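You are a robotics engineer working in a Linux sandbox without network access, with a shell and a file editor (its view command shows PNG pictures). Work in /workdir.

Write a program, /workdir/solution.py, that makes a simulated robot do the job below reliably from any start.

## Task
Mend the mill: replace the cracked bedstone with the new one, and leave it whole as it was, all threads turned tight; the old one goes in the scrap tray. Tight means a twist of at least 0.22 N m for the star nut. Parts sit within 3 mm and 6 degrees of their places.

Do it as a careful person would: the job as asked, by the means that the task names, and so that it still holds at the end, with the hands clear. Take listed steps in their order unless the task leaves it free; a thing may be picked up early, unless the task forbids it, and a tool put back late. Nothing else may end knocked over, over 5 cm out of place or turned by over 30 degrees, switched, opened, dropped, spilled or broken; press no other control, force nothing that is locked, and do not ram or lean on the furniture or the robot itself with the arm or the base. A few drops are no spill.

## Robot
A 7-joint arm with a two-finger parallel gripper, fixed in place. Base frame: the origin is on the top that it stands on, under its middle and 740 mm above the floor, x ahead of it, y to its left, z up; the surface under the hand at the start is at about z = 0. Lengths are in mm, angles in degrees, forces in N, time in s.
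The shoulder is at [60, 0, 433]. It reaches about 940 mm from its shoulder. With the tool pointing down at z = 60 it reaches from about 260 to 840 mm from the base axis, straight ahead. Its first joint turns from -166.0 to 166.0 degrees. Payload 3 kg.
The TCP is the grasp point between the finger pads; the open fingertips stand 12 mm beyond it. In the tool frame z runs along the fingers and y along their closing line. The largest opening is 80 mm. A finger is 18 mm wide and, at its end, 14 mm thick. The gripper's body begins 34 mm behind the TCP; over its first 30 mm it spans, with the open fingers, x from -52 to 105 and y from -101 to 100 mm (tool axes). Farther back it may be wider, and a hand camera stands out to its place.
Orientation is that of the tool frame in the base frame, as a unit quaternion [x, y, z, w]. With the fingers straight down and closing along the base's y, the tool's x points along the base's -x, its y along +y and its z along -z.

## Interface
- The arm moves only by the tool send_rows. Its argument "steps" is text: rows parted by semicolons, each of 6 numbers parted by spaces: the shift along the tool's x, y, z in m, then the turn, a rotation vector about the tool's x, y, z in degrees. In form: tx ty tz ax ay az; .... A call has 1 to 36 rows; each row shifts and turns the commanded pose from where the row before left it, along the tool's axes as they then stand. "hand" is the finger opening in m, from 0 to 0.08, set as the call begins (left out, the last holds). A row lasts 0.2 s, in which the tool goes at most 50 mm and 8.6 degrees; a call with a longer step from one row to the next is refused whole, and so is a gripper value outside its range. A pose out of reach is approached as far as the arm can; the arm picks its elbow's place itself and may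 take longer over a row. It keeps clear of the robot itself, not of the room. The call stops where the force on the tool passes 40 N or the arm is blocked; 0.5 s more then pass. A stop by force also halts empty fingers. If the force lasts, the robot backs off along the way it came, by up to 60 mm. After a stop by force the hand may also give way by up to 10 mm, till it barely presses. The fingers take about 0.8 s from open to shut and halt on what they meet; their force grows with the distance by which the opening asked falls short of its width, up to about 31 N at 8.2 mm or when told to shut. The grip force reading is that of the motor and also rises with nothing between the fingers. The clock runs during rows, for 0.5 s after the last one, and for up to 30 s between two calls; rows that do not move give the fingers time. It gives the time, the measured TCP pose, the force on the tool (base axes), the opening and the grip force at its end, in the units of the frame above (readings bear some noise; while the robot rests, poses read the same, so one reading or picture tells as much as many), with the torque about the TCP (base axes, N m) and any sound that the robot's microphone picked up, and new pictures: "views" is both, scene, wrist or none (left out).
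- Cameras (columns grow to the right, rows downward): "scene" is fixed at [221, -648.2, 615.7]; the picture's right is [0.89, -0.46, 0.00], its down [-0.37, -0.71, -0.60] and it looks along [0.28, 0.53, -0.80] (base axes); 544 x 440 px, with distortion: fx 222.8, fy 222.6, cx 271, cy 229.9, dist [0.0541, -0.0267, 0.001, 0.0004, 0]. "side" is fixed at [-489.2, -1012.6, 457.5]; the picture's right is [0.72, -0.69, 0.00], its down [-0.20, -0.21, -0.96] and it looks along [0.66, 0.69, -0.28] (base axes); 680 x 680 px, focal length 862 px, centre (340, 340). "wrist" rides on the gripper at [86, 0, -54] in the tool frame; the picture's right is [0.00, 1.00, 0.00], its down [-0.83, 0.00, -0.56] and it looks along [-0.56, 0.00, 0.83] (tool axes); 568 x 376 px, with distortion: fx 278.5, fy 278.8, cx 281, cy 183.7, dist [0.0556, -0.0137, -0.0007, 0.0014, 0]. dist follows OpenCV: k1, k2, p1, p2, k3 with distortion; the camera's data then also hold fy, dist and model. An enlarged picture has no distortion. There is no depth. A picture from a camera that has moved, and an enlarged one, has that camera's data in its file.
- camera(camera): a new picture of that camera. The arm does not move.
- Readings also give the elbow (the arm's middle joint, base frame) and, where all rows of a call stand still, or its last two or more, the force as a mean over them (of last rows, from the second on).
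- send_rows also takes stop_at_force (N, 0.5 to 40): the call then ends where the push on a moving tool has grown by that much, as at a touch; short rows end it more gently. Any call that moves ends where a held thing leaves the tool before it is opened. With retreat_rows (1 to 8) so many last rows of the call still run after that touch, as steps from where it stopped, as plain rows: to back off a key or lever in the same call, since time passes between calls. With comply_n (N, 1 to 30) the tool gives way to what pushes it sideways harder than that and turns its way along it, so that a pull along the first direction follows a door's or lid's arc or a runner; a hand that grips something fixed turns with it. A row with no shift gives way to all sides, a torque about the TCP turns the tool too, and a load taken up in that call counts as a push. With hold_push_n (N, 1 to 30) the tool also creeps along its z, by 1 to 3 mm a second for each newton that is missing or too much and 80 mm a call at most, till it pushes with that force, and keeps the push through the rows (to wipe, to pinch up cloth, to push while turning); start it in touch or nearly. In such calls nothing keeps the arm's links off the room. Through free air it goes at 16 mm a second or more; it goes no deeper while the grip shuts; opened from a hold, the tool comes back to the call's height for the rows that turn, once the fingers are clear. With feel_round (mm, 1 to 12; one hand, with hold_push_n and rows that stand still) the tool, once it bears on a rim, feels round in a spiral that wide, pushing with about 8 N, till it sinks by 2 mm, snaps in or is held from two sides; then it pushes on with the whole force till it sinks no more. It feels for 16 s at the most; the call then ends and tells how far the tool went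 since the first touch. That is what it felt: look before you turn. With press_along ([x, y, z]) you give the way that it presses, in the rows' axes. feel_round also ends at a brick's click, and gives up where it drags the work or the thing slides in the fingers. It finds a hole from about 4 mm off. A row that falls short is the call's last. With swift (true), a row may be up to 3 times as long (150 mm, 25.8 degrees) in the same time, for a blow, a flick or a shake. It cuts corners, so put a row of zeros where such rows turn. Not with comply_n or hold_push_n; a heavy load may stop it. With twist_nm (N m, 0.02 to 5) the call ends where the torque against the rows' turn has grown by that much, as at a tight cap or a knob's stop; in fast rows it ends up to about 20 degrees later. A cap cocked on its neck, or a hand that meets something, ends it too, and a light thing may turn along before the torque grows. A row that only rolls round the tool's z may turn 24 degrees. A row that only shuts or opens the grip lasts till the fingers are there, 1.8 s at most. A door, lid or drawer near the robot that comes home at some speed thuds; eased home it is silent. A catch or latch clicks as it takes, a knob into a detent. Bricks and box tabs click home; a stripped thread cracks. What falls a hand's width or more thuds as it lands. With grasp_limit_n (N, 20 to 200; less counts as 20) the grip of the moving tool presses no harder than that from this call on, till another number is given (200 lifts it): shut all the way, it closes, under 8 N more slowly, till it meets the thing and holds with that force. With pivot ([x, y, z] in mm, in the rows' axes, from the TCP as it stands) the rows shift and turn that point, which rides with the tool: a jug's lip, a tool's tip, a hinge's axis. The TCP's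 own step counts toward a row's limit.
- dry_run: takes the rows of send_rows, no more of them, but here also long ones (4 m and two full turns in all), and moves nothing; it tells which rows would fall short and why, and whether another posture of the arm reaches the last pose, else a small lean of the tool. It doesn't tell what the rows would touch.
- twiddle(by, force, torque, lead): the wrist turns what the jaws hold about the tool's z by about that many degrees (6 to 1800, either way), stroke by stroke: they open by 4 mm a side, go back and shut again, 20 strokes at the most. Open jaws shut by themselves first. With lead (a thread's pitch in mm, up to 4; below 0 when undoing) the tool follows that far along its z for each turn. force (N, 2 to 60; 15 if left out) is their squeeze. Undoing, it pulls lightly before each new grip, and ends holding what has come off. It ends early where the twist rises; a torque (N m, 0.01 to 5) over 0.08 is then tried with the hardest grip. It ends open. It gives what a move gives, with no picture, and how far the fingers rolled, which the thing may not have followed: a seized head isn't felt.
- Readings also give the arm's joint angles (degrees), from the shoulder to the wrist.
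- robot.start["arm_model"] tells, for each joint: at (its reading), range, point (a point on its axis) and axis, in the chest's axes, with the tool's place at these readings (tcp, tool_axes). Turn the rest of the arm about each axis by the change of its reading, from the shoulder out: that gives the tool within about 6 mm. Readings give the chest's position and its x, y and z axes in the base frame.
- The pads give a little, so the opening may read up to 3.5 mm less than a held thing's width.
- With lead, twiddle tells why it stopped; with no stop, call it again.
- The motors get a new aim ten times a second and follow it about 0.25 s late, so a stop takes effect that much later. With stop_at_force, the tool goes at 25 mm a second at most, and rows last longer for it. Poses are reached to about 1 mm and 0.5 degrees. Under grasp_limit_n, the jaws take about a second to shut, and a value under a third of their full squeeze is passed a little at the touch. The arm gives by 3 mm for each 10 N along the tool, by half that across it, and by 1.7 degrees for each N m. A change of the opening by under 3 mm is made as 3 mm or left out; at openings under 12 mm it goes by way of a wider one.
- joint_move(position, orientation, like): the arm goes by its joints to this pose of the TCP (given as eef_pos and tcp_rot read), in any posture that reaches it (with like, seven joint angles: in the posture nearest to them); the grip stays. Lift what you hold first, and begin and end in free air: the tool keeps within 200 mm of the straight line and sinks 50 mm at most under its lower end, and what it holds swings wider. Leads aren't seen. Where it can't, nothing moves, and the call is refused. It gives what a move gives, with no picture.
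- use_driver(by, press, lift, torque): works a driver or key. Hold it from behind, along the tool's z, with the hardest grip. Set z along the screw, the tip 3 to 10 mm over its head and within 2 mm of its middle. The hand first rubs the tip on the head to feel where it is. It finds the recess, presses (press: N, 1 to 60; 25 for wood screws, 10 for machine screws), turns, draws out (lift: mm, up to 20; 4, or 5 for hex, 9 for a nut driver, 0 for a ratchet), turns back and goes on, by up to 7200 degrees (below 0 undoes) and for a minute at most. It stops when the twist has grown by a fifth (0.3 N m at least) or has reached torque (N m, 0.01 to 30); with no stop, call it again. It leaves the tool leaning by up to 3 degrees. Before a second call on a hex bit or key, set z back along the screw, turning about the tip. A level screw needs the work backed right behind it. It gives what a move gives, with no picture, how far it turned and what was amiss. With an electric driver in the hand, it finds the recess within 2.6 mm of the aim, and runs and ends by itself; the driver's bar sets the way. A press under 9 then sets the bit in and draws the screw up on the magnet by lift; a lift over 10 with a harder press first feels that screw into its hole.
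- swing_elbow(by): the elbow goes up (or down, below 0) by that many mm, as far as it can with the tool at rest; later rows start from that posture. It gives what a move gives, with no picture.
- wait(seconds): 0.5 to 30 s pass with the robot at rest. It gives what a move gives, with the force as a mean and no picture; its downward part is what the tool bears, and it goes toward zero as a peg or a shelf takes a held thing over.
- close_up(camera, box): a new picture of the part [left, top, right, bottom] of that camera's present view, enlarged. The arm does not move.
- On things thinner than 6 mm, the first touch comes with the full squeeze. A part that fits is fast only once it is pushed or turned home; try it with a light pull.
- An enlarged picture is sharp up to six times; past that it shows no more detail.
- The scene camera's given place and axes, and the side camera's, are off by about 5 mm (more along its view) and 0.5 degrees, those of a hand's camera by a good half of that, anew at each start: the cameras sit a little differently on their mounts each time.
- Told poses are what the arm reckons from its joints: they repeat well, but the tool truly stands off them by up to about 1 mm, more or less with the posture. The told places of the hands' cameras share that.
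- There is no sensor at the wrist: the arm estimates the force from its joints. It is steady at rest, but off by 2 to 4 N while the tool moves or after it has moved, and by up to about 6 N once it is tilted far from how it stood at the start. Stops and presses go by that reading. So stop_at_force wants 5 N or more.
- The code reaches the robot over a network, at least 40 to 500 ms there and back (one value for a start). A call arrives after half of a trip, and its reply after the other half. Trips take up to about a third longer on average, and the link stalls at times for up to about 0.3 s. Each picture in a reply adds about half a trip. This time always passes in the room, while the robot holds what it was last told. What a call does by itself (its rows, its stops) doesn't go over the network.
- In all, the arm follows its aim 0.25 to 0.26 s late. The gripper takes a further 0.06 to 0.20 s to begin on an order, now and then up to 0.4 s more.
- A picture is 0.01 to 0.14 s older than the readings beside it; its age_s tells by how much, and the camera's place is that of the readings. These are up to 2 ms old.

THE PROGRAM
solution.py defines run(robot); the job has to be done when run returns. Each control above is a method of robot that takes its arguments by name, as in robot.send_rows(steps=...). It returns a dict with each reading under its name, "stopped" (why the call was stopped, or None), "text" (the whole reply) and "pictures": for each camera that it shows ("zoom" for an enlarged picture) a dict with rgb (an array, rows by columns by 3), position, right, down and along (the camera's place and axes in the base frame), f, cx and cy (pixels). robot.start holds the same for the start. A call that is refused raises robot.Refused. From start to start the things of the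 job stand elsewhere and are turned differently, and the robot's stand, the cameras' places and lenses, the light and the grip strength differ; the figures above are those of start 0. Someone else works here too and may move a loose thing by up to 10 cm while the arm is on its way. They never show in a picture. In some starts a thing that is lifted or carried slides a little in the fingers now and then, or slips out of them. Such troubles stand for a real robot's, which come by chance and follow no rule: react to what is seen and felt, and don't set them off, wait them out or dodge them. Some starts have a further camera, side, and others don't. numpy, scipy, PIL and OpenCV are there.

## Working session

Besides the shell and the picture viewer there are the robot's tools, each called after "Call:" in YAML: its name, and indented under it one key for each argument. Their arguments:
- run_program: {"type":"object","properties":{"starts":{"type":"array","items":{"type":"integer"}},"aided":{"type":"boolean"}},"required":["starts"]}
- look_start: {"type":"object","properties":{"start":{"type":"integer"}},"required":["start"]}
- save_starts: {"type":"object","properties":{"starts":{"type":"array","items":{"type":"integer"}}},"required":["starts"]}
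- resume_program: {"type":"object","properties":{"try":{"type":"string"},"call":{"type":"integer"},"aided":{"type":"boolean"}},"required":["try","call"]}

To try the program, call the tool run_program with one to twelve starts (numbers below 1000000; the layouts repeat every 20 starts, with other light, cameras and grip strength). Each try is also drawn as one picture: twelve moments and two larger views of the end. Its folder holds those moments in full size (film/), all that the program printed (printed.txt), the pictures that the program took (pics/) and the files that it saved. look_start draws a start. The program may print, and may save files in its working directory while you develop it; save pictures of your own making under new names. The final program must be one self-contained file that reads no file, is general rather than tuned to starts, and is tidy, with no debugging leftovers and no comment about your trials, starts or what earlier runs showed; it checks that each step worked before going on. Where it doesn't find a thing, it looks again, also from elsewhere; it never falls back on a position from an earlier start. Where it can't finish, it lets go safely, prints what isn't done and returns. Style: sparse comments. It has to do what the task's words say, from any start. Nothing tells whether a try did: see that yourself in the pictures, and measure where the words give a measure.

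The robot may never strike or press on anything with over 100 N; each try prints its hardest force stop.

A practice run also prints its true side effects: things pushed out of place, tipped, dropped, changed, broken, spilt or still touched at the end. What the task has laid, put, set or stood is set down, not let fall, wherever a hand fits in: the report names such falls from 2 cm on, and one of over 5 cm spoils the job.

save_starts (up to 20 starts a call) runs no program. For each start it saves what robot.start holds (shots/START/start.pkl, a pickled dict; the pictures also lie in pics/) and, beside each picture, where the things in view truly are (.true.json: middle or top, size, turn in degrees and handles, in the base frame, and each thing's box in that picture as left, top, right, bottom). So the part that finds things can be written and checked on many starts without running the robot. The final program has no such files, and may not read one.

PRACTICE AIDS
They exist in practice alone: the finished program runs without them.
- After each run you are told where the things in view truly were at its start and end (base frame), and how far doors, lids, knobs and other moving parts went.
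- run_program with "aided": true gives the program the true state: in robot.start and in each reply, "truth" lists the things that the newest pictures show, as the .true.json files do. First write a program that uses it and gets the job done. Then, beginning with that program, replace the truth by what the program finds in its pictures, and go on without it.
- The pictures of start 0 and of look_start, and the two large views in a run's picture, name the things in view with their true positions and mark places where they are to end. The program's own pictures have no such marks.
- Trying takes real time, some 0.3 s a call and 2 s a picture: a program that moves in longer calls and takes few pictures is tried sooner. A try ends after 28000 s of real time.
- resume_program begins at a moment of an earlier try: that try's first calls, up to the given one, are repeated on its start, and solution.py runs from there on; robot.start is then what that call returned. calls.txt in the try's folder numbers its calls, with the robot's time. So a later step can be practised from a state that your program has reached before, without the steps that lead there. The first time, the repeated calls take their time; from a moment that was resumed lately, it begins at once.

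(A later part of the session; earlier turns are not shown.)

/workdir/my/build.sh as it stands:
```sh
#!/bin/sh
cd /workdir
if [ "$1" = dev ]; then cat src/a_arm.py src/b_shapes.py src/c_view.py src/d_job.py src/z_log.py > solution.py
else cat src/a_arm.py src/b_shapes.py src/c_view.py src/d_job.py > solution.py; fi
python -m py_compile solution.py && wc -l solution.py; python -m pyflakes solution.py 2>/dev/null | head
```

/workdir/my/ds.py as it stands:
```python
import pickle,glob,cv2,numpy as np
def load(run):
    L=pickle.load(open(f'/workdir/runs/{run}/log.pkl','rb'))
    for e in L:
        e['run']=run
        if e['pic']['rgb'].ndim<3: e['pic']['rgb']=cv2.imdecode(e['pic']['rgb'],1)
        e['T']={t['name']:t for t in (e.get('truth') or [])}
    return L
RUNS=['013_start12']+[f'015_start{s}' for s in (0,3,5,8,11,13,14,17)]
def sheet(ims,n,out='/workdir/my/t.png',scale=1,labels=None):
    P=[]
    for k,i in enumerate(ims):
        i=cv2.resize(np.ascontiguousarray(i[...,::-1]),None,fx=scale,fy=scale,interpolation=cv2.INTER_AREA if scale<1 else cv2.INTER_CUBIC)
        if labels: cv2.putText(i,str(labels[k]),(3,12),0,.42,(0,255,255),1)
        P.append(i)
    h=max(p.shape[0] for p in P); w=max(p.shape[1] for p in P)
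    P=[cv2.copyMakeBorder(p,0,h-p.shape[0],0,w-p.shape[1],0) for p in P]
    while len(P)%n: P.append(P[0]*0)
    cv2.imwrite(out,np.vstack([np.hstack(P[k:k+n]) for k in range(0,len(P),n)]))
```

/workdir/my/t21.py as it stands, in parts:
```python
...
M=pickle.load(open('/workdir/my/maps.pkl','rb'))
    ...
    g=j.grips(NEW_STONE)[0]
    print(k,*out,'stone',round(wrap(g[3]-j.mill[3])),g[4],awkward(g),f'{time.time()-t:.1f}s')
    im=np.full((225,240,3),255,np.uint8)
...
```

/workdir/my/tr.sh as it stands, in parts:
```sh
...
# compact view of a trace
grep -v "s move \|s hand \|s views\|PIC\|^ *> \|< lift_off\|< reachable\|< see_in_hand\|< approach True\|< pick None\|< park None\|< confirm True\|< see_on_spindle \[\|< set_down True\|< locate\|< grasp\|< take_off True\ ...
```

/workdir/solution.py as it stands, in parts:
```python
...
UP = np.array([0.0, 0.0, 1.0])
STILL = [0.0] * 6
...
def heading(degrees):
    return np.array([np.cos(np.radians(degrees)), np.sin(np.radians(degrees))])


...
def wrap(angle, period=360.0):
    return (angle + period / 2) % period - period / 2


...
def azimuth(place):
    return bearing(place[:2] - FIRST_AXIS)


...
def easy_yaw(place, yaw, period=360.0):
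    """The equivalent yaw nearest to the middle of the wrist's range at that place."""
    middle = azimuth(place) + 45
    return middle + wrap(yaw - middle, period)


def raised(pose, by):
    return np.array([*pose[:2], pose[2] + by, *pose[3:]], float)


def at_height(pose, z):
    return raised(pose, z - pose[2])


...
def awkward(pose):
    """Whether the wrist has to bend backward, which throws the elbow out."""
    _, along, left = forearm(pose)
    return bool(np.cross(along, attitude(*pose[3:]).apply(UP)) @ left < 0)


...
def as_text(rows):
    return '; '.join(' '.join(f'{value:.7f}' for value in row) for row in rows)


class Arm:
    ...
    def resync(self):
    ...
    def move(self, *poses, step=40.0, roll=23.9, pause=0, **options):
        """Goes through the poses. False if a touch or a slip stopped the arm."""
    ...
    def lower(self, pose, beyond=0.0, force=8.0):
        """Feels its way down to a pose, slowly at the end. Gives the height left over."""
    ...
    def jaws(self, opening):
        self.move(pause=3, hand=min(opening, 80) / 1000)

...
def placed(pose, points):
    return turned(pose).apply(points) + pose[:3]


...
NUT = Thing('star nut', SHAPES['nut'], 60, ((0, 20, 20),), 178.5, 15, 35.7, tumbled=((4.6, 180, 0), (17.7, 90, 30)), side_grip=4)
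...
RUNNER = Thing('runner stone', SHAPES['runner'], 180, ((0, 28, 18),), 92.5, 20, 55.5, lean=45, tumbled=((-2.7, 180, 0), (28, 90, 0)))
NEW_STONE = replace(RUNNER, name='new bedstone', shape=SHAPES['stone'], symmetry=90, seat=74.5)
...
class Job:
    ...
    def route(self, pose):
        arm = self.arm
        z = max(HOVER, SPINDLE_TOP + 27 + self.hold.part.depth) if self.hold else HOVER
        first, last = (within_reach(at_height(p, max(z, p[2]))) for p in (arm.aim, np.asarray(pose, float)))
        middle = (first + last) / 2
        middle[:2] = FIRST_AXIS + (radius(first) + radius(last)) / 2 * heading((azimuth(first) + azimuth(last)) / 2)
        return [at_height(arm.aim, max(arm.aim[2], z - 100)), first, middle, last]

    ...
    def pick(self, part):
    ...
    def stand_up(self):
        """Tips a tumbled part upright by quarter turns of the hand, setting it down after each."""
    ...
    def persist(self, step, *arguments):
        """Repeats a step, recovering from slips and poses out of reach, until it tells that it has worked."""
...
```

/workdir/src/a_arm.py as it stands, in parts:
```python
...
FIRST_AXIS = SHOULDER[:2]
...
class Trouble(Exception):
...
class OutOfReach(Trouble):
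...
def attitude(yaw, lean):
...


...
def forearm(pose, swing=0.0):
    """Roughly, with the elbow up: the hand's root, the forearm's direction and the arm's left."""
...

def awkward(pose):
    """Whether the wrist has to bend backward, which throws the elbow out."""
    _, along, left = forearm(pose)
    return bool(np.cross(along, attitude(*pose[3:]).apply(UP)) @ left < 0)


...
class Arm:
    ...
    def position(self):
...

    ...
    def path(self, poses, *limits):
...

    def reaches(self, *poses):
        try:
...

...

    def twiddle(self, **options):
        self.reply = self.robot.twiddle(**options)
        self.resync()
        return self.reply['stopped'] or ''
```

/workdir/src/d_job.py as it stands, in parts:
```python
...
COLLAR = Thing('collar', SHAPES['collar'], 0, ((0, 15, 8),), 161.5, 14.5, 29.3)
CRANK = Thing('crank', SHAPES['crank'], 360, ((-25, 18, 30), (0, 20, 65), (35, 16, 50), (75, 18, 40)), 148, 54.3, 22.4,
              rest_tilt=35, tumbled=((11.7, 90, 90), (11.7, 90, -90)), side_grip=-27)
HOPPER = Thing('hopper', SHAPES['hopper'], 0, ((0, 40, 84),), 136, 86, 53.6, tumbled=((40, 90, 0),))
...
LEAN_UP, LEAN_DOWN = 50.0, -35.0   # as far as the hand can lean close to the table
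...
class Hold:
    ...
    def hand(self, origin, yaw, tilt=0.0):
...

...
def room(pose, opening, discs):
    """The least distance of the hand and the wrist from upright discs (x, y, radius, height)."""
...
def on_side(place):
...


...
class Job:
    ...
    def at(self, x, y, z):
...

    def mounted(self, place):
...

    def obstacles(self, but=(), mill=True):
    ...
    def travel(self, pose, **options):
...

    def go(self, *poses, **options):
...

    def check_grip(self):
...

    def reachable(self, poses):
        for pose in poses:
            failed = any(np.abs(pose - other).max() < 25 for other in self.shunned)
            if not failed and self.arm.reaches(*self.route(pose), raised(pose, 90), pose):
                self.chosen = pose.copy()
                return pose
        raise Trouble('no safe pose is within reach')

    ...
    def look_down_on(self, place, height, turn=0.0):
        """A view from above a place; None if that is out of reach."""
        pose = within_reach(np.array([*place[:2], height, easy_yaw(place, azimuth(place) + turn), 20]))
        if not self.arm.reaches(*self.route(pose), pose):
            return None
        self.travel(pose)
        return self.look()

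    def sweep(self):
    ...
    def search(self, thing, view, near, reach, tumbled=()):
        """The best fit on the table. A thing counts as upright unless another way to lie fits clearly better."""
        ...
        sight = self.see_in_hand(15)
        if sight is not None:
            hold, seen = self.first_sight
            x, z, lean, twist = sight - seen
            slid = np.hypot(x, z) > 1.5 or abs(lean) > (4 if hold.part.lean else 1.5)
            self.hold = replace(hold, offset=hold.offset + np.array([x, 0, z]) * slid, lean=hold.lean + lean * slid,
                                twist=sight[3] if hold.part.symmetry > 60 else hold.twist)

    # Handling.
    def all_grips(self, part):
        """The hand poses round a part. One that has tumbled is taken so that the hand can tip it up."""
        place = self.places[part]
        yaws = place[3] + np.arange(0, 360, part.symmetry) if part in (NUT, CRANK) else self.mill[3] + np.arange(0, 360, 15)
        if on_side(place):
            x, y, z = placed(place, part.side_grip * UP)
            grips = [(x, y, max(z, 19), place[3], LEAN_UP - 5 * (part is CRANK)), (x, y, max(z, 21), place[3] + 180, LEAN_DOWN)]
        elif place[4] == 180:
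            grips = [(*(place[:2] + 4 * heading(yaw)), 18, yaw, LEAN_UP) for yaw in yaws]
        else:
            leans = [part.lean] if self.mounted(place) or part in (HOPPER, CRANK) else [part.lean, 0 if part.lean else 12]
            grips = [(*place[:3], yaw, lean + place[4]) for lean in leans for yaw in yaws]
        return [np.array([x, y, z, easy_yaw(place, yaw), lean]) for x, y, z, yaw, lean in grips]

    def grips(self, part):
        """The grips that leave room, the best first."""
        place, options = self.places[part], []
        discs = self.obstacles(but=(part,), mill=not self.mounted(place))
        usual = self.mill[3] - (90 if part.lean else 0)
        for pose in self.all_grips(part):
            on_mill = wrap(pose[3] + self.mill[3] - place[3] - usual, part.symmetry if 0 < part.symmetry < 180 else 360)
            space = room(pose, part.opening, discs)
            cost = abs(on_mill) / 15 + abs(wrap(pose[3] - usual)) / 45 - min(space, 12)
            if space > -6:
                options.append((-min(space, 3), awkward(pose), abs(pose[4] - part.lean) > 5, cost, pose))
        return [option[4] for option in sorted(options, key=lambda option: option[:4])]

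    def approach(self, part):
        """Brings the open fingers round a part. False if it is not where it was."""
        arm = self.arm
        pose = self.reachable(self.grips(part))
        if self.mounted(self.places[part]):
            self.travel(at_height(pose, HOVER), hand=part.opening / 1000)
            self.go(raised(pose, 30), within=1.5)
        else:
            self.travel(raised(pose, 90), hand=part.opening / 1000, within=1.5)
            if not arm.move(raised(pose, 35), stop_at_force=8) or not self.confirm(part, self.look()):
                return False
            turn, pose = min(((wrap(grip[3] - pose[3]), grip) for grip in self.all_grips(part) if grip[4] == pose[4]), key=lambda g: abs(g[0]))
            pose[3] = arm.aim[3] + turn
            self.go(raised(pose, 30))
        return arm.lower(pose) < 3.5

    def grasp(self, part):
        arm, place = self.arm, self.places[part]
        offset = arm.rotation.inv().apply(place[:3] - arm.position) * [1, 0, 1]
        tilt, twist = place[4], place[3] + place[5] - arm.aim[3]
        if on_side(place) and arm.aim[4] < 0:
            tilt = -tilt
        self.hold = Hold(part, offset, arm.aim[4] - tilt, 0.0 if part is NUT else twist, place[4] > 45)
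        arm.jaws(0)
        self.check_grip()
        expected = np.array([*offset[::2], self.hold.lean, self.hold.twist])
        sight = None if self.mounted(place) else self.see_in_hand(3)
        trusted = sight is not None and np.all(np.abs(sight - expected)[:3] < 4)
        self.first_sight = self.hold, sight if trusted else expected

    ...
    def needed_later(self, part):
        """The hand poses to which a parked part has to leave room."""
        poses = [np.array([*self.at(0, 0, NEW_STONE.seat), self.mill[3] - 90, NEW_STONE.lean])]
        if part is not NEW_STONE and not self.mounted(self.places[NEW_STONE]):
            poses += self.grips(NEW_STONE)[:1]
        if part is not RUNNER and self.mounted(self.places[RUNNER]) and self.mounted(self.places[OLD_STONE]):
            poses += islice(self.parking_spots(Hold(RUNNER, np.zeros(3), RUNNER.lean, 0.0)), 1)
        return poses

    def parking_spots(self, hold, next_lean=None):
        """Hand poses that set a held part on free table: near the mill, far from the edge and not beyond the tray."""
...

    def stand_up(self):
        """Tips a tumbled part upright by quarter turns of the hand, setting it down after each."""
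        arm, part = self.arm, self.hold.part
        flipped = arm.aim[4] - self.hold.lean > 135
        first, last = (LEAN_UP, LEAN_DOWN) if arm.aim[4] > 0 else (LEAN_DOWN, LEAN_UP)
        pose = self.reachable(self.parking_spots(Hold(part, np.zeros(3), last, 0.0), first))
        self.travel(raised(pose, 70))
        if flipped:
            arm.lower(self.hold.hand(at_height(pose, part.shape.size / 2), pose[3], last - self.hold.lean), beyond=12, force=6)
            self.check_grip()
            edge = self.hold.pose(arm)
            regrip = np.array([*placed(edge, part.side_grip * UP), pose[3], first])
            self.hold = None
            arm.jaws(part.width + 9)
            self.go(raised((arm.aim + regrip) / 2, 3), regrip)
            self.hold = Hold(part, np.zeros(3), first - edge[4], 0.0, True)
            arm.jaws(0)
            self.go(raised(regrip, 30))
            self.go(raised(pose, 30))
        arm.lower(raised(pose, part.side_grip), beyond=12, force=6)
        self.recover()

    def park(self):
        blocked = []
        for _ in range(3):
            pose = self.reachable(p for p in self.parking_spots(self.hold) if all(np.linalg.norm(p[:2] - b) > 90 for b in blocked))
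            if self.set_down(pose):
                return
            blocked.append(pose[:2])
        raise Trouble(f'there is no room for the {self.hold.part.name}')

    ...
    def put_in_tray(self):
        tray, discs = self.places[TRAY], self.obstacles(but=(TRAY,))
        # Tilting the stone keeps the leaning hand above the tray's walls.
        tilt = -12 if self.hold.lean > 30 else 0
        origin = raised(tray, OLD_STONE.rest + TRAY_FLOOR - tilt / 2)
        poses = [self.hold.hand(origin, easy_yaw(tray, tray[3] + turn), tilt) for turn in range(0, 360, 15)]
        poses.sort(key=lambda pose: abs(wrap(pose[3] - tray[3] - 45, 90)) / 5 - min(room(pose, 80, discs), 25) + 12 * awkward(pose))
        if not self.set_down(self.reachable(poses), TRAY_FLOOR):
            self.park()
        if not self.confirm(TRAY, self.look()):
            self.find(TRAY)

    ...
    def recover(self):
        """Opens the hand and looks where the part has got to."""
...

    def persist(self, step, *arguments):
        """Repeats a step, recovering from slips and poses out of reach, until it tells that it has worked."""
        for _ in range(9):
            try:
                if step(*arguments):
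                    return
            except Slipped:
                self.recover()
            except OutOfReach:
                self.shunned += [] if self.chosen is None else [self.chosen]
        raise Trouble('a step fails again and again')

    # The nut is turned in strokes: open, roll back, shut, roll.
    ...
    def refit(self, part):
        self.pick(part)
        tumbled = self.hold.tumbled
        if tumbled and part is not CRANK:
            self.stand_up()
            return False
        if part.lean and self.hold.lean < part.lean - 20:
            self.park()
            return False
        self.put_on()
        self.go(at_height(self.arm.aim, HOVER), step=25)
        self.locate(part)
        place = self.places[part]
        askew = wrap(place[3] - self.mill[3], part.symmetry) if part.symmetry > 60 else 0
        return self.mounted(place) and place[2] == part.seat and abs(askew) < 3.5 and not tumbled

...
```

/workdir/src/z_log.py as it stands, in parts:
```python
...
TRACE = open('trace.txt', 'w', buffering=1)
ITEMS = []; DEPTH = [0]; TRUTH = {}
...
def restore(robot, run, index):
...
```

View /workdir/my/t.png

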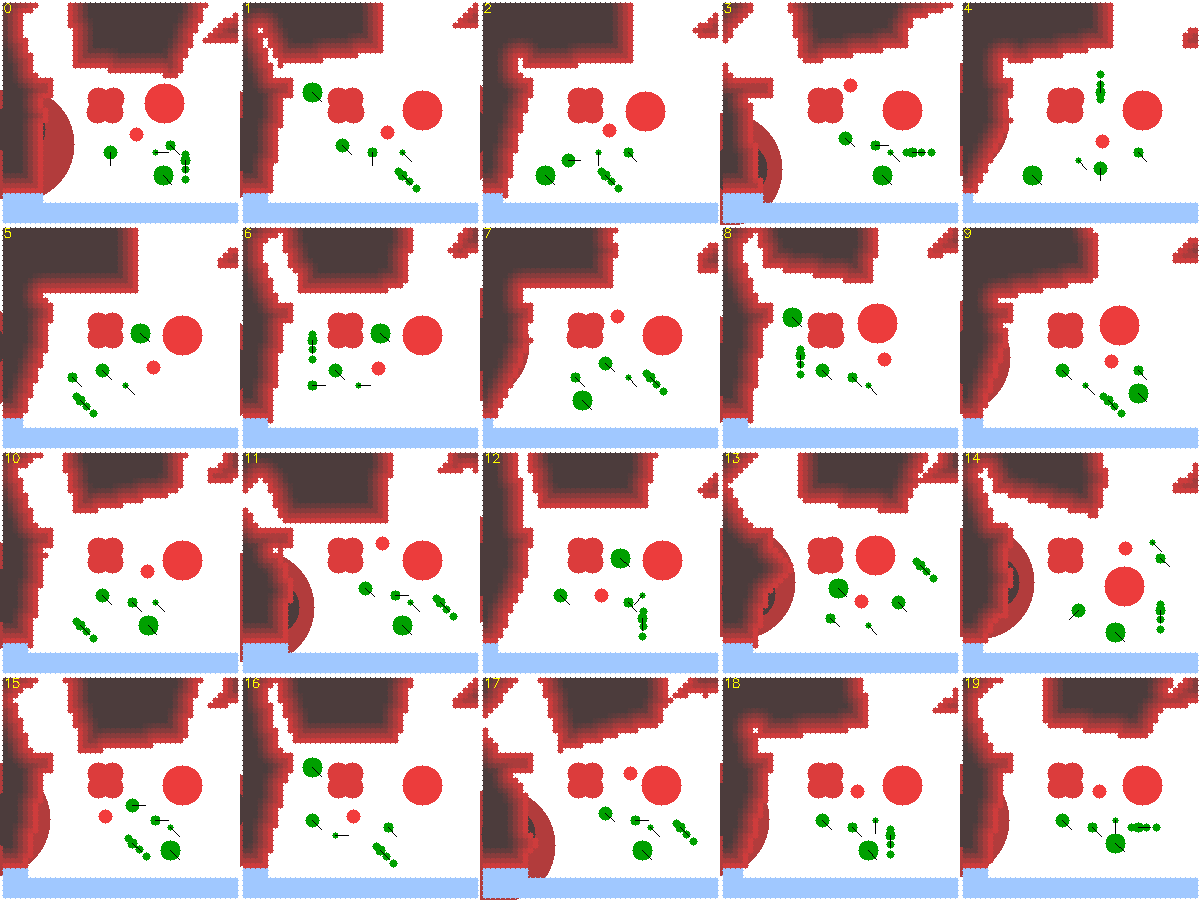

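```bash
cd /workdir
python - <<'E'
import sys; sys.argv=['x']; __name__='m'
exec(open('/workdir/my/t21.py').read())
print(M[19]['s']); pickle.dump(job(19).clutter,open('/workdir/my/clutter19.pkl','wb'))
E
cat > my/exp1.py <<'E'

def flip(job, part):
    h, t, _ = part.tumbled[0]
    job.places[part][[2, 4]] = h, t
    job.confirm = lambda *a: True
    job.pick(part); del job.confirm
    job.stand_up()
    print(part.name, 'after flip', job.places[part].round(1), TRUTH.get(part.name))
def run(robot):
    job = restore(robot, '023_start139', 7); arm = job.arm
    job.clutter = pickle.load(open('/workdir/my/clutter19.pkl', 'rb'))
    try:
        for part in (NUT, NEW_STONE, RUNNER):
            flip(job, part)
            if part is NUT:
                job.pick(NUT); job.stand_up(); print('nut again', job.places[part].round(1), TRUTH.get(part.name))
            else:
                job.persist(job.refit, part)
    except Exception: traceback.print_exc(file=TRACE); raise
    finally:
        pickle.dump(ITEMS, open('log.pkl', 'wb'))
E
my/build.sh dev; cat my/exp1.py >> solution.py
```

```text
139
1340 solution.py
```

Call:
resume_program:
  try: "023_start139"
  call: 191
  aided: true

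```text
start 139: the program crashed; ended at 351 s after 1 calls; force stops 0; side effects: none; picture: runs/027_start139/film.png
truly, at the start (base frame, mm): new bedstone middle [584.0, 113.0, 9.0], turned -90.0 degrees; runner stone middle [450.0, 158.0, 81.0], turned 0.0 degrees; mill hopper middle [450.0, 158.0, 92.0], turned 0.0 degrees; mill crank middle [487.0, 158.0, 132.0], turned 0.0 degrees; brass collar middle [450.0, 158.0, 150.0], turned 0.0 degrees; star nut middle [450.0, 158.0, 164.0], turned 0.0 degrees; scrap tray top [760.0, 138.0, 4.0], turned 0.0 degrees
truly, at the end (base frame, mm): new bedstone middle [584.0, 113.0, 9.0], turned -90.0 degrees; runner stone middle [411.0, -2.0, 9.0], turned 45.0 degrees; mill hopper middle [591.0, -121.0, 42.0], turned -45.0 degrees; mill crank middle [726.0, -45.0, 20.0], turned -45.0 degrees; brass collar middle [621.0, -30.0, 4.0], turned -43.0 degrees; star nut middle [531.0, -31.0, 10.0], turned 16.0 degrees; cracked bedstone middle [756.0, 141.0, 13.0], turned -45.0 degrees; scrap tray top [760.0, 138.0, 4.0], turned 0.0 degrees; scrap tray middle [760.0, 138.0, 13.0], turned 0.0 degrees; leaflet middle [583.0, 444.0, 133.0], turned -8.0 degrees
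Traceback (most recent call last):
  File "solution.py", line 1354, in run
    flip(job, part)
    ~~~~^^^^^^^^^^^
  File "solution.py", line 1346, in flip
    job.pick(part); del job.confirm
    ~~~~~~~~^^^^^^
  File "solution.py", line 1264, in g
    try: r = f(self, *a, **k)
             ~^^^^^^^^^^^^^^^
  File "solution.py", line 916, in pick
    if self.approach(part):
       ~~~~~~~~~~~~~^^^^^^
  File "solution.py", line 1264, in g
    try: r = f(self, *a, **k)
             ~^^^^^^^^^^^^^^^
  File "solution.py", line 875, in approach
    pose = self.reachable(self.grips(part))
  File "solution.py", line 1264, in g
    try: r = f(self, *a, **k)
             ~^^^^^^^^^^^^^^^
  File "solution.py", line 683, in reachable
    raise Trouble('no safe pose is within reach')
<run_path>.Trouble: no safe pose is within reach
```

```bash
cd /workdir && python - <<'E'
def sub(s,a,b):
    assert s.count(a)==1,a
    return s.replace(a,b)
def between(s,a,b,new):
    i=s.index(a); j=s.index(b,i); return s[:i]+new+s[j:]
p='src/d_job.py'; s=open(p).read()
s=between(s,"    def all_grips(","    def approach(",'''    def all_grips(self, part):
        """The hand poses round a part, first those of the lean that suits best. That of a tumbled part lets it be tipped up."""
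        place = self.places[part]
        yaws = place[3] + np.arange(0, 360, part.symmetry) if part in (NUT, CRANK) else self.mill[3] + np.arange(0, 360, 15)
        if on_side(place):
            x, y, z = placed(place, part.side_grip * UP)
            ways = (0, LEAN_UP - 5 * (part is CRANK)), (180, LEAN_DOWN), (0, 0)
            grips = [(x, y, max(z, 20), place[3] + turn, lean) for turn, lean in ways]
        elif place[4] == 180:
            grips = [(*(place[:2] + 4 * bool(lean) * heading(yaw)), 18, yaw, lean) for lean in (LEAN_UP, 0) for yaw in yaws]
        else:
            leans = [part.lean] if self.mounted(place) or part in (HOPPER, CRANK) else [part.lean, 0 if part.lean else 12]
            grips = [(*place[:3], yaw, lean + place[4]) for lean in leans for yaw in yaws]
        return [np.array([x, y, z, easy_yaw(place, yaw), lean]) for x, y, z, yaw, lean in grips]

    def grips(self, part):
        """The grips that leave room, the best first."""
        place, poses, options = self.places[part], self.all_grips(part), []
        discs = self.obstacles(but=(part,), mill=not self.mounted(place))
        usual = self.mill[3] - (90 if part.lean else 0)
        for pose in poses:
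            on_mill = wrap(pose[3] + self.mill[3] - place[3] - usual, part.symmetry if 0 < part.symmetry < 180 else 360)
            space = room(pose, part.opening, discs)
            cost = abs(on_mill) / 15 + abs(wrap(pose[3] - usual)) / 45 - min(space, 12)
            if space > -6:
                options.append((-min(space, 3), awkward(pose), pose[4] != poses[0][4], cost, pose))
        return [option[4] for option in sorted(options, key=lambda option: option[:4])]

''')
s=sub(s,"if on_side(place) and arm.aim[4] < 0:","if on_side(place) and arm.aim[4] < -20:")
s=between(s,"    def stand_up(","    def park(",'''    def stand_up(self):
        """Tips a tumbled part up by quarter turns of the hand, setting it down after each. An upright hand only brings it to more room."""
        arm, part = self.arm, self.hold.part
        lean = arm.aim[4]
        first, last = (LEAN_DOWN, LEAN_UP) if lean < -20 else (LEAN_UP, LEAN_DOWN if lean > 20 else 0)
        pose = self.reachable(self.parking_spots(Hold(part, np.zeros(3), last - part.rest_tilt, 0.0), first))
        self.travel(raised(pose, 70))
        if lean > 20 and lean - self.hold.lean > 135:
            arm.lower(self.hold.hand(at_height(pose, part.shape.size / 2), pose[3], last - self.hold.lean), beyond=12, force=6)
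            self.check_grip()
            edge = self.hold.pose(arm)
            regrip = np.array([*placed(edge, part.side_grip * UP), pose[3], first])
            self.hold = None
            arm.jaws(part.width + 9)
            self.go(raised((arm.aim + regrip) / 2, 3), regrip)
            self.hold = Hold(part, np.zeros(3), first - edge[4], 0.0, True)
            arm.jaws(0)
            self.go(raised(regrip, 30), raised(pose, 30))
        arm.lower(raised(pose, part.side_grip), beyond=part.rest, force=6)
        self.recover()

''')
s=sub(s,"        if tumbled and part is not CRANK:","        if tumbled and (part is not CRANK or abs(self.arm.aim[4]) < 20):")
open(p,'w').write(s)
s=open('my/exp1.py').read()
s=s.replace("(NUT, NEW_STONE, RUNNER)","(NEW_STONE, RUNNER, HOPPER, CRANK, COLLAR, NUT)")
s=between(s,"            flip(job, part)\n","    except Exception","""            if part is HOPPER:
                job.pick(part); job.travel([470, -60, 150, 80, 0]); job.go([470, -60, 150, 80, -55]); arm.lower([470, -60, 60, 80, -55]); job.recover()
            elif part is CRANK:
                job.pick(part); job.travel([560, -60, 100, -45, 0]); arm.lower([560, -60, 55, -45, 0]); arm.move(raised(arm.aim, 12))
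                job.robot.send_rows(steps='0 0 0 8 0 0; 0 0 0 8 0 0; 0 0 0 8 0 0; 0 0 0 8 0 0'); job.robot.send_rows(steps='0 0 0 0 0 0; 0 0 0 0 0 0', hand=0.08)
                arm.reply = job.robot.send_rows(steps='0 0 -0.04 0 0 0; 0 0 -0.04 0 0 0'); arm.resync(); job.recover()
            elif part is not COLLAR: flip(job, part)
            print(part.name, job.places[part].round(1), TRUTH.get(part.name))
            job.persist(job.refit, part)
""").replace("    print(part.name, 'after flip', job.places[part].round(1), TRUTH.get(part.name))\n","")
open('my/exp1.py','w').write(s)
E
my/build.sh dev; cat my/exp1.py >> solution.py
```

```text
1340 solution.py
```

Call:
resume_program:
  try: "023_start139"
  call: 191
  aided: true

```text
start 139: the program crashed; ended at 413 s after 38 calls; force stops 0; side effects: none; picture: runs/028_start139/film.png
truly, at the start (base frame, mm): new bedstone middle [584.0, 113.0, 9.0], turned -90.0 degrees; runner stone middle [450.0, 158.0, 81.0], turned 0.0 degrees; mill hopper middle [450.0, 158.0, 92.0], turned 0.0 degrees; mill crank middle [487.0, 158.0, 132.0], turned 0.0 degrees; brass collar middle [450.0, 158.0, 150.0], turned 0.0 degrees; star nut middle [450.0, 158.0, 164.0], turned 0.0 degrees; scrap tray top [760.0, 138.0, 4.0], turned 0.0 degrees
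truly, at the end (base frame, mm): new bedstone middle [379.0, -120.0, 9.0], turned -73.0 degrees; runner stone middle [411.0, -2.0, 9.0], turned 45.0 degrees; mill hopper middle [591.0, -121.0, 42.0], turned -45.0 degrees; mill crank middle [726.0, -45.0, 20.0], turned -45.0 degrees; brass collar middle [621.0, -30.0, 4.0], turned -43.0 degrees; star nut middle [531.0, -31.0, 10.0], turned 16.0 degrees; cracked bedstone middle [756.0, 141.0, 13.0], turned -45.0 degrees; scrap tray top [760.0, 138.0, 4.0], turned 0.0 degrees; peg board middle [160.0, 228.0, 27.0], turned 0.0 degrees
Traceback (most recent call last):
  File "solution.py", line 1359, in run
    elif part is not COLLAR: flip(job, part)
                             ~~~~^^^^^^^^^^^
  File "solution.py", line 1347, in flip
    job.stand_up()
    ~~~~~~~~~~~~^^
  File "solution.py", line 1264, in g
    try: r = f(self, *a, **k)
             ~^^^^^^^^^^^^^^^
  File "solution.py", line 1008, in stand_up
    self.recover()
    ~~~~~~~~~~~~^^
  File "solution.py", line 1264, in g
    try: r = f(self, *a, **k)
             ~^^^^^^^^^^^^^^^
  File "solution.py", line 1096, in recover
    self.locate(part)
    ~~~~~~~~~~~^^^^^^
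  File "solution.py", line 1264, in g
    try: r = f(self, *a, **k)
             ~^^^^^^^^^^^^^^^
  File "solution.py", line 822, in locate
    self.find(part)
    ~~~~~~~~~^^^^^^
  File "solution.py", line 1264, in g
    try: r = f(self, *a, **k)
             ~^^^^^^^^^^^^^^^
  File "solution.py", line 788, in find
    raise Trouble(f'the {thing.name} is nowhere to be seen')
<run_path>.Trouble: the new bedstone is nowhere to be seen
```

```bash
cd /workdir && grep -v "PIC\|s views" runs/028_start139/trace.txt | sed 's/^ *//; s/stopped in row [0-9]*: the force on the tool changed by as m.*/TOUCH/' | cut -c1-140 | sed -n 4,75p; python - <<'E'
import sys; sys.path.insert(0,'my'); import ds
L=ds.load('028_start139')
print([(e['tag'],e['pic']['rgb'].shape,round(e['pic']['f']),round(e['pic']['cx']),round(e['pic']['cy'])) for e in L][:5]); print({k:v for k,v in L[3]['pic'].items() if k!='rgb'}); print({k:v for k,v in L[2]['pic'].items() if k!='rgb'})
ds.sheet([e['pic']['rgb'] for e in L][:6],3,scale=.7)
E
```

```text
< reachable [588.2,112.3,18.0,-29.9,50.0] 
359s step,hand [588.2,112.3,225.0,-29.9,50.0] e [-0.6,1.4,0.1] F [0.9,-2.1,3.7] Tz -0.23 gap 80.1 sw 34 
361s step,hand [588.2,112.3,225.0,-29.9,50.0] e [0.1,-0.7,-0.3] F [-1.4,-2.9,4.2] Tz -0.3 gap 80.1 sw 11 
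363s hand [588.2,112.3,108.0,-29.9,50.0] e [0.5,-0.6,-0.8] F [-0.5,-1.6,3.9] Tz 0.0 gap 80.1 sw 13 
366s stop_at_force [588.2,112.3,53.0,-29.9,50.0] e [-0.4,-0.4,-0.4] F [-0.4,-0.8,3.4] Tz 0.14 gap 80.1 sw 13 
368s move [588.2,112.3,48.0,-29.9,50.0] e [-0.5,-0.7,-1.0] F [0.6,-0.9,3.4] Tz 0.13 gap 80.1 sw 13 
370s stop_at_force [588.2,112.3,24.0,-29.9,50.0] e [-0.0,-0.8,-0.7] F [-0.5,-2.0,1.7] Tz 0.12 gap 80.1 sw 13 
371s step,stop_at_force [588.2,112.3,18.0,-29.9,50.0] e [0.1,-0.6,-0.4] F [-0.1,-2.1,2.5] Tz 0.12 gap 80.1 sw 13 
< approach True 
> grasp new bedstone
373s pause,hand [588.2,112.3,18.0,-29.9,50.0] e [0.1,-0.6,-0.4] F [-0.5,-2.2,2.9] Tz 0.11 gap 55.2 sw 13 
> see_in_hand 3
FIT stone [584.0,114.7,-2.2,-29.9,180.5,59.5] support 0.94 ERR [0.1,1.7,-0.2] yaw 29.7 true tilt 0
< see_in_hand [-11.8,16.7,-130.5,59.5] 
< grasp None Hold([-12.7,0.0,16.4],-130.0,29.8)
> lift_off
375s stop_at_force [588.2,112.3,30.0,-29.9,50.0] e [-0.7,-0.7,-0.2] F [0.0,-2.0,-0.8] Tz -0.15 gap 55.2 sw 13 
377s step [588.2,112.3,78.0,-29.9,50.0] e [-0.7,0.1,0.0] F [-2.1,-1.2,0.6] Tz -0.19 gap 55.2 sw 12 
< lift_off None 
< pick None 
> stand_up
> reachable .
< reachable [381.0,-121.3,20.0,45.1,-35.0] 
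383s step [381.0,-121.3,225.0,45.1,-35.0] e [0.3,-0.8,0.3] F [1.3,2.5,0.8] Tz -0.01 gap 55.2 sw 7 
384s move [381.0,-121.3,90.0,45.1,-35.0] e [0.5,-1.2,-0.9] F [-0.4,2.0,0.8] Tz -0.12 gap 55.2 sw 32 
387s stop_at_force [367.0,-135.3,40.3,45.1,-35.0] e [0.6,-1.5,0.4] F [0.2,3.4,1.9] Tz -0.12 gap 55.2 sw 39 
389s step,stop_at_force [367.0,-135.3,33.2,45.1,-35.0] e [-0.2,-1.6,0.0] F [-0.2,2.4,3.2] Tz -0.14 gap 55.2 sw 40 TOUCH
391s pause,hand [367.0,-135.3,33.2,45.1,-35.0] e [-0.2,-1.6,-0.1] F [0.1,2.7,3.2] Tz -0.13 gap 65.1 sw 40 
394s move [380.8,-122.8,27.1,45.1,50.0] e [-0.3,-3.1,0.6] F [-0.5,-2.0,0.4] Tz -0.07 gap 65.1 sw 66 
398s move [380.8,-122.8,27.1,45.1,50.0] e [0.6,1.5,-0.9] F [0.6,-1.1,1.4] Tz -0.07 gap 65.1 sw 2 
400s pause,hand [380.8,-122.8,27.1,45.1,50.0] e [0.4,1.5,-0.7] F [0.8,-0.8,1.5] Tz -0.06 gap 54.9 sw 2 
403s move [381.0,-121.3,50.0,45.1,-35.0] e [1.3,1.4,-0.4] F [-0.2,1.5,-0.5] Tz -0.2 gap 54.9 sw 17 
405s stop_at_force [381.0,-121.3,26.7,45.1,-35.0] e [0.9,2.0,0.0] F [2.0,1.5,1.1] Tz -0.08 gap 54.9 sw 20 TOUCH
406s stop_at_force [381.0,-121.3,26.0,45.1,-35.0] e [1.0,2.1,0.2] F [1.6,1.5,0.7] Tz -0.09 gap 54.9 sw 22 
407s step,stop_at_force [381.0,-121.3,25.3,45.1,-35.0] e [0.8,2.0,0.0] F [1.9,1.3,2.0] Tz 0.01 gap 55.2 sw 24 TOUCH
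> recover
409s pause,hand [381.0,-121.3,25.3,45.1,-35.0] e [0.8,1.9,0.0] F [1.8,1.8,1.8] Tz 0.01 gap 79.2 sw 24 
411s step [381.0,-121.3,130.0,45.1,-35.0] e [1.0,0.6,0.8] F [1.7,0.8,0.1] Tz -0.05 gap 79.2 sw 25 
> locate new bedstone
> find new bedstone
<! find Trouble('the new bedstone is nowhere to be seen')
<! locate Trouble('the new bedstone is nowhere to be seen')
<! recover Trouble('the new bedstone is nowhere to be seen')
<! stand_up Trouble('the new bedstone is nowhere to be seen')
Traceback (most recent call last):
File "solution.py", line 1359, in run
elif part is not COLLAR: flip(job, part)
~~~~^^^^^^^^^^^
File "solution.py", line 1347, in flip
job.stand_up()
~~~~~~~~~~~~^^
File "solution.py", line 1264, in g
try: r = f(self, *a, **k)
~^^^^^^^^^^^^^^^
File "solution.py", line 1008, in stand_up
self.recover()
~~~~~~~~~~~~^^
File "solution.py", line 1264, in g
try: r = f(self, *a, **k)
~^^^^^^^^^^^^^^^
File "solution.py", line 1096, in recover
self.locate(part)
~~~~~~~~~~~^^^^^^
File "solution.py", line 1264, in g
try: r = f(self, *a, **k)
~^^^^^^^^^^^^^^^
File "solution.py", line 822, in locate
self.find(part)
~~~~~~~~~^^^^^^
File "solution.py", line 1264, in g
try: r = f(self, *a, **k)
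~^^^^^^^^^^^^^^^
[('approach', (376, 568, 3), 278, 281, 184), ('see_in_hand', (376, 568, 3), 278, 281, 184)]Traceback (most recent call last):
  File "<stdin>", line 3, in <module>
IndexError: list index out of range
```

```bash
cd /workdir && tail -3 runs/028_start139/calls.txt; grep -n "send_rows" runs/028_start139/calls.txt | tail -1; my/build.sh dev; cat >> solution.py <<'E'

def run(robot):
    job = Job(robot); arm = job.arm
    print(arm.aim, arm.reply['joint angles'])
    pose = np.array([381,-121,260,easy_yaw(arm.aim, azimuth(arm.aim)),20])
    for poses in (job.route(pose), [at_height(arm.aim, 225)], [at_height(arm.aim, 225) * [1,1,1,1,0]], [arm.aim * [1,1,1,1,0]]):
        print(np.round(poses).tolist(), robot.dry_run(steps=as_text(arm.path(poses, 400, 45, 45) + [STILL]))['text'][:420])
E
```

```text
227 412.4 s dry_run
228 412.7 s dry_run
229 412.9 s dry_run
221:221 410.9 s send_rows
1340 solution.py
```

Call:
resume_program:
  try: "028_start139"
  call: 221

```text
start 139: the program ran to its end; ended at 412 s after 4 calls; force stops 0; side effects: none; picture: runs/029_start139/film.png
truly, at the start (base frame, mm): new bedstone middle [584.0, 113.0, 9.0], turned -90.0 degrees; runner stone middle [450.0, 158.0, 81.0], turned 0.0 degrees; mill hopper middle [450.0, 158.0, 92.0], turned 0.0 degrees; mill crank middle [487.0, 158.0, 132.0], turned 0.0 degrees; brass collar middle [450.0, 158.0, 150.0], turned 0.0 degrees; star nut middle [450.0, 158.0, 164.0], turned 0.0 degrees; scrap tray top [760.0, 138.0, 4.0], turned 0.0 degrees
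truly, at the end (base frame, mm): new bedstone middle [379.0, -120.0, 9.0], turned -73.0 degrees; runner stone middle [411.0, -2.0, 9.0], turned 45.0 degrees; mill hopper middle [591.0, -121.0, 42.0], turned -45.0 degrees; mill crank middle [726.0, -45.0, 20.0], turned -45.0 degrees; brass collar middle [621.0, -30.0, 4.0], turned -43.0 degrees; star nut middle [531.0, -31.0, 10.0], turned 16.0 degrees; cracked bedstone middle [756.0, 141.0, 13.0], turned -45.0 degrees; scrap tray top [760.0, 138.0, 4.0], turned 0.0 degrees; peg board middle [160.0, 228.0, 27.0], turned 0.0 degrees
[ 381.9        -120.4         130.9          45.12777995  -35.27716391] [-76.5, 39.2, 19.7, 146.0, -106.4, -22.4, 0.7]
[[382.0, -120.0, 131.0, 45.0, -35.0], [382.0, -120.0, 225.0, 45.0, -35.0], [381.0, -121.0, 242.0, 12.0, -8.0], [381.0, -121.0, 260.0, -21.0, 20.0]] would fall short: row 4, 5 (row 4: joint 6, 7 at its end (1 is at the shoulder); short by 16.0 mm and 37.0 degrees; another posture of the arm reaches the last pose)
[[382.0, -120.0, 225.0, 45.0, -35.0]] every row is in reach
[[382.0, -120.0, 225.0, 45.0, -0.0]] every row is in reach
[[382.0, -120.0, 131.0, 45.0, -0.0]] every row is in reach
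```

```bash
cd /workdir && python - <<'E'
def sub(s,a,b):
    assert s.count(a)==1,a
    return s.replace(a,b)
p='src/a_arm.py'; s=open(p).read()
s=sub(s,"    def twiddle(self",'''    def unwind(self):
        """Rises clear of everything and goes by the joints into the usual posture."""
        self.move(at_height(self.aim, max(self.aim[2], 380)), step=20, stop_at_force=30 if self.aim[2] < 200 else 40)
        angle = azimuth(self.position)
        if self.position[2] > 290:
            with suppress(self.robot.Refused):
                self.reply = self.robot.joint_move(position=[*(FIRST_AXIS + 420 * heading(angle)).tolist(), 420],
                                                   orientation=attitude(angle, 0).as_quat().tolist(), like=[angle, 0, 0, 130, 0, 50, 0])
        self.resync()

    def twiddle(self'''.replace(", stop_at_force=30 if self.aim[2] < 200 else 40",""))
s=sub(s,'''def awkward(pose):
    """Whether the wrist has to bend backward, which throws the elbow out."""
    _, along, left = forearm(pose)
    return bool(np.cross(along, attitude(*pose[3:]).apply(UP)) @ left < 0)
''','''def awkward(pose):
    """Whether the wrist comes near to bending backward, which throws the elbow out."""
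    _, along, left = forearm(pose)
    return bool(np.cross(along, attitude(*pose[3:]).apply(UP)) @ left < 0.0)
''')
open(p,'w').write(s)
p='src/d_job.py'; s=open(p).read()
s=sub(s,"""    def reachable(self, poses):
""","""    def reachable(self, poses):
        self.chosen = None
""")
s=sub(s,"raise Trouble('no safe pose is within reach')","raise OutOfReach('no safe pose is within reach')")
s=sub(s,"""        if not self.arm.reaches(*self.route(pose), pose):
            return None
""","""        if not self.arm.reaches(*self.route(pose), pose):
            self.arm.unwind()
            if not self.arm.reaches(*self.route(pose), pose):
                return None
""")
s=sub(s,"""                self.shunned += [] if self.chosen is None else [self.chosen]
""","""                self.shunned += [] if self.chosen is None else [self.chosen]
                self.arm.unwind()
""")
open(p,'w').write(s)
E
python - <<'E'
exec(open('/workdir/src/a_arm.py').read())
import glob,re
def bend(p):
    _,a,l=forearm(p); return np.cross(a,attitude(*p[3:]).apply(UP))@l
print(bend(np.array([381,-121,20,45,-35.])),bend(np.array([381,-121,130,45,-35.])))
R=[]
for f in glob.glob('/workdir/runs/02[238]_*/trace.txt'):
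    for l in open(f):
        m=re.search(r'pause,hand (\[.*?\]).* sw (\d+)',l)
        if m: p=np.array(eval(m.group(1))); R.append((bend(p),int(m.group(2)),abs(p[4])>20))
R=np.array(R)
for lo,hi in((-1,0),(0,.1),(.1,.2),(.2,.3),(.3,.4),(.4,.5),(.5,.7),(.7,1)):
    for t in(0,1):
        a=R[(R[:,0]>lo)&(R[:,0]<=hi)&(R[:,2]==t),1]
        if len(a): print(lo,hi,'lean' if t else 'up',len(a),np.percentile(a,[50,90,100]))
for r in(340,400,500,600,700): print(r,[round(bend(np.array([60+r,0,20,y,l])),2) for y,l in((0,0),(90,45),(90,-35),(60,-35),(120,-35),(60,50),(120,50))])
E
```

```text
0.05167933707693614 0.23405343028875136
-1 0 lean 3 [15.  54.2 64. ]
0 0.1 lean 4 [29.5 39.2 41. ]
0.1 0.2 lean 15 [ 8.  25.2 40. ]
0.2 0.3 up 19 [ 1.  17.4 22. ]
0.2 0.3 lean 30 [ 9.5 34.1 52. ]
0.3 0.4 up 22 [ 3.5 14.7 22. ]
0.3 0.4 lean 17 [15.  43.2 61. ]
0.4 0.5 up 38 [ 9. 17. 32.]
0.4 0.5 lean 14 [11.  23.1 75. ]
0.5 0.7 up 566 [ 5.  20.5 50. ]
0.5 0.7 lean 12 [11. 21. 39.]
0.7 1 up 103 [ 7. 36. 36.]
0.7 1 lean 65 [14.  33.6 50. ]
340 [np.float64(0.23), np.float64(0.41), np.float64(0.36), np.float64(-0.03), np.float64(0.64), np.float64(0.75), np.float64(-0.02)]
400 [np.float64(0.34), np.float64(0.45), np.float64(0.42), np.float64(0.04), np.float64(0.69), np.float64(0.78), np.float64(-0.0)]
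500 [np.float64(0.51), np.float64(0.52), np.float64(0.52), np.float64(0.16), np.float64(0.79), np.float64(0.81), np.float64(0.06)]
600 [np.float64(0.67), np.float64(0.6), np.float64(0.63), np.float64(0.3), np.float64(0.86), np.float64(0.82), np.float64(0.16)]
700 [np.float64(0.85), np.float64(0.7), np.float64(0.76), np.float64(0.47), np.float64(0.89), np.float64(0.77), np.float64(0.29)]
```

```bash
cd /workdir && python - <<'E'
def sub(s,a,b,n=1):
    assert s.count(a)==n,(a,s.count(a))
    return s.replace(a,b)
p='src/a_arm.py'; s=open(p).read()
s=sub(s,"@ left < 0.0)","@ left < 0.15)")
open(p,'w').write(s)
p='src/d_job.py'; s=open(p).read()
s=sub(s,"        usual = self.mill[3] - (90 if part.lean else 0)\n","        usual = self.usual_grip(part)[3]\n",2)
s=sub(s,"""    # Handling.
""",'''    # Handling.
    def usual_grip(self, part):
        """The hand's pose at the part's seat: a leaning hand comes from the front, as nearly as the wrist likes."""
        poses = [np.array([*self.at(0, 0, part.seat), self.mill[3] + turn, part.lean]) for turn in range(-90 if part.lean else 0, 1, 15)]
        return min(poses, key=awkward)

''')
s=sub(s,"poses = [np.array([*self.at(0, 0, NEW_STONE.seat), self.mill[3] - 90, NEW_STONE.lean])]","poses = [self.usual_grip(NEW_STONE)]")
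s=sub(s,"+ 12 * awkward(pose))","+ 12 * awkward(pose))")
open(p,'w').write(s)
s=open('my/t21.py').read()
s=s.replace("awkward(g),f'{time","awkward(g),round(j.usual_grip(RUNNER)[3]-j.mill[3]),f'{time")
open('my/t21.py','w').write(s)
E
python my/t21.py | cut -c1-90; my/build.sh dev; cat my/exp1.py >> solution.py
```

```text
0 613/-45 558/0 681/-90 608/-45 382/-90 stone -105 45.0 False -90 1.7s
1 551/-90 671/-45 681/-45 373/-45 430/-45 stone -90 45.0 False -90 2.3s
2 665/-45 546/-90 595/-45 372/-45 435/0 stone -90 45.0 False -90 2.9s
3 549/0 604/-45 693/0 571/-45 439/-45 stone 0 45.0 False -75 2.1s
4 693/-45 470/-45 541/90 343/-45 564/-90 stone -60 45.0 False -90 2.1s
5 398/-45 608/-45 461/-45 651/-45 507/-45 stone -90 45.0 False -90 2.7s
6 366/0 545/0 380/-90 648/-45 451/-45 stone -60 45.0 False -90 3.0s
7 375/-45 576/-45 664/-45 441/-45 476/-45 stone -30 45.0 False -90 1.8s
8 552/-45 614/-45 346/-90 374/-45 431/-45 stone -90 45.0 False -90 2.1s
9 682/-45 483/-45 586/-45 695/-45 384/-45 stone -120 45.0 False -90 1.7s
10 551/-45 641/-45 361/-45 622/-45 430/-45 stone -90 45.0 False -90 1.8s
11 492/0 550/-45 670/-45 525/-45 378/-45 stone -45 45.0 False -75 2.3s
12 624/-45 678/-135 697/-90 582/-45 355/-45 stone -105 45.0 False -90 2.4s
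13 341/-45 408/0 696/-45 357/-45 598/-45 stone -90 45.0 False -75 2.0s
14 678/-45 660/-45 680/-90 530/-45 341/-45 stone 60 45.0 False -90 2.5s
15 589/0 650/-45 507/-45 660/-45 502/0 stone -75 45.0 False -90 2.0s
16 682/-45 480/0 669/-45 413/-45 381/-45 stone -75 45.0 False -90 3.2s
17 509/0 567/-45 687/-45 540/-45 396/-45 stone -45 0.0 False -75 1.7s
18 523/-45 609/-90 676/-90 601/-45 400/-45 stone -15 45.0 False -90 1.6s
19 502/-45 591/-90 681/0 598/-45 381/-45 stone 0 45.0 False -90 1.6s
1359 solution.py
```

Call:
resume_program:
  try: "023_start139"
  call: 191
  aided: true

```text
start 139: the program crashed; ended at 395 s after 21 calls; force stops 0; side effects: none; picture: runs/030_start139/film.png
truly, at the start (base frame, mm): new bedstone middle [584.0, 113.0, 9.0], turned -90.0 degrees; runner stone middle [450.0, 158.0, 81.0], turned 0.0 degrees; mill hopper middle [450.0, 158.0, 92.0], turned 0.0 degrees; mill crank middle [487.0, 158.0, 132.0], turned 0.0 degrees; brass collar middle [450.0, 158.0, 150.0], turned 0.0 degrees; star nut middle [450.0, 158.0, 164.0], turned 0.0 degrees; scrap tray top [760.0, 138.0, 4.0], turned 0.0 degrees
truly, at the end (base frame, mm): new bedstone middle [442.0, -137.0, 28.0], turned 0.0 degrees; runner stone middle [411.0, -2.0, 9.0], turned 45.0 degrees; mill hopper middle [591.0, -121.0, 42.0], turned -45.0 degrees; mill crank middle [726.0, -45.0, 20.0], turned -45.0 degrees; brass collar middle [621.0, -30.0, 4.0], turned -43.0 degrees; star nut middle [531.0, -31.0, 10.0], turned 16.0 degrees; cracked bedstone middle [756.0, 141.0, 13.0], turned -45.0 degrees; scrap tray top [760.0, 138.0, 4.0], turned 0.0 degrees; scrap tray middle [760.0, 138.0, 13.0], turned 0.0 degrees
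Traceback (most recent call last):
  File "solution.py", line 1378, in run
    elif part is not COLLAR: flip(job, part)
                             ~~~~^^^^^^^^^^^
  File "solution.py", line 1366, in flip
    job.stand_up()
    ~~~~~~~~~~~~^^
  File "solution.py", line 1283, in g
    try: r = f(self, *a, **k)
             ~^^^^^^^^^^^^^^^
  File "solution.py", line 1021, in stand_up
    self.go(raised((arm.aim + regrip) / 2, 3), regrip)
    ~~~~~~~^^^^^^^^^^^^^^^^^^^^^^^^^^^^^^^^^^^^^^^^^^^
  File "solution.py", line 681, in go
    raise Trouble('something is in the way of the arm')
<run_path>.Trouble: something is in the way of the arm
```

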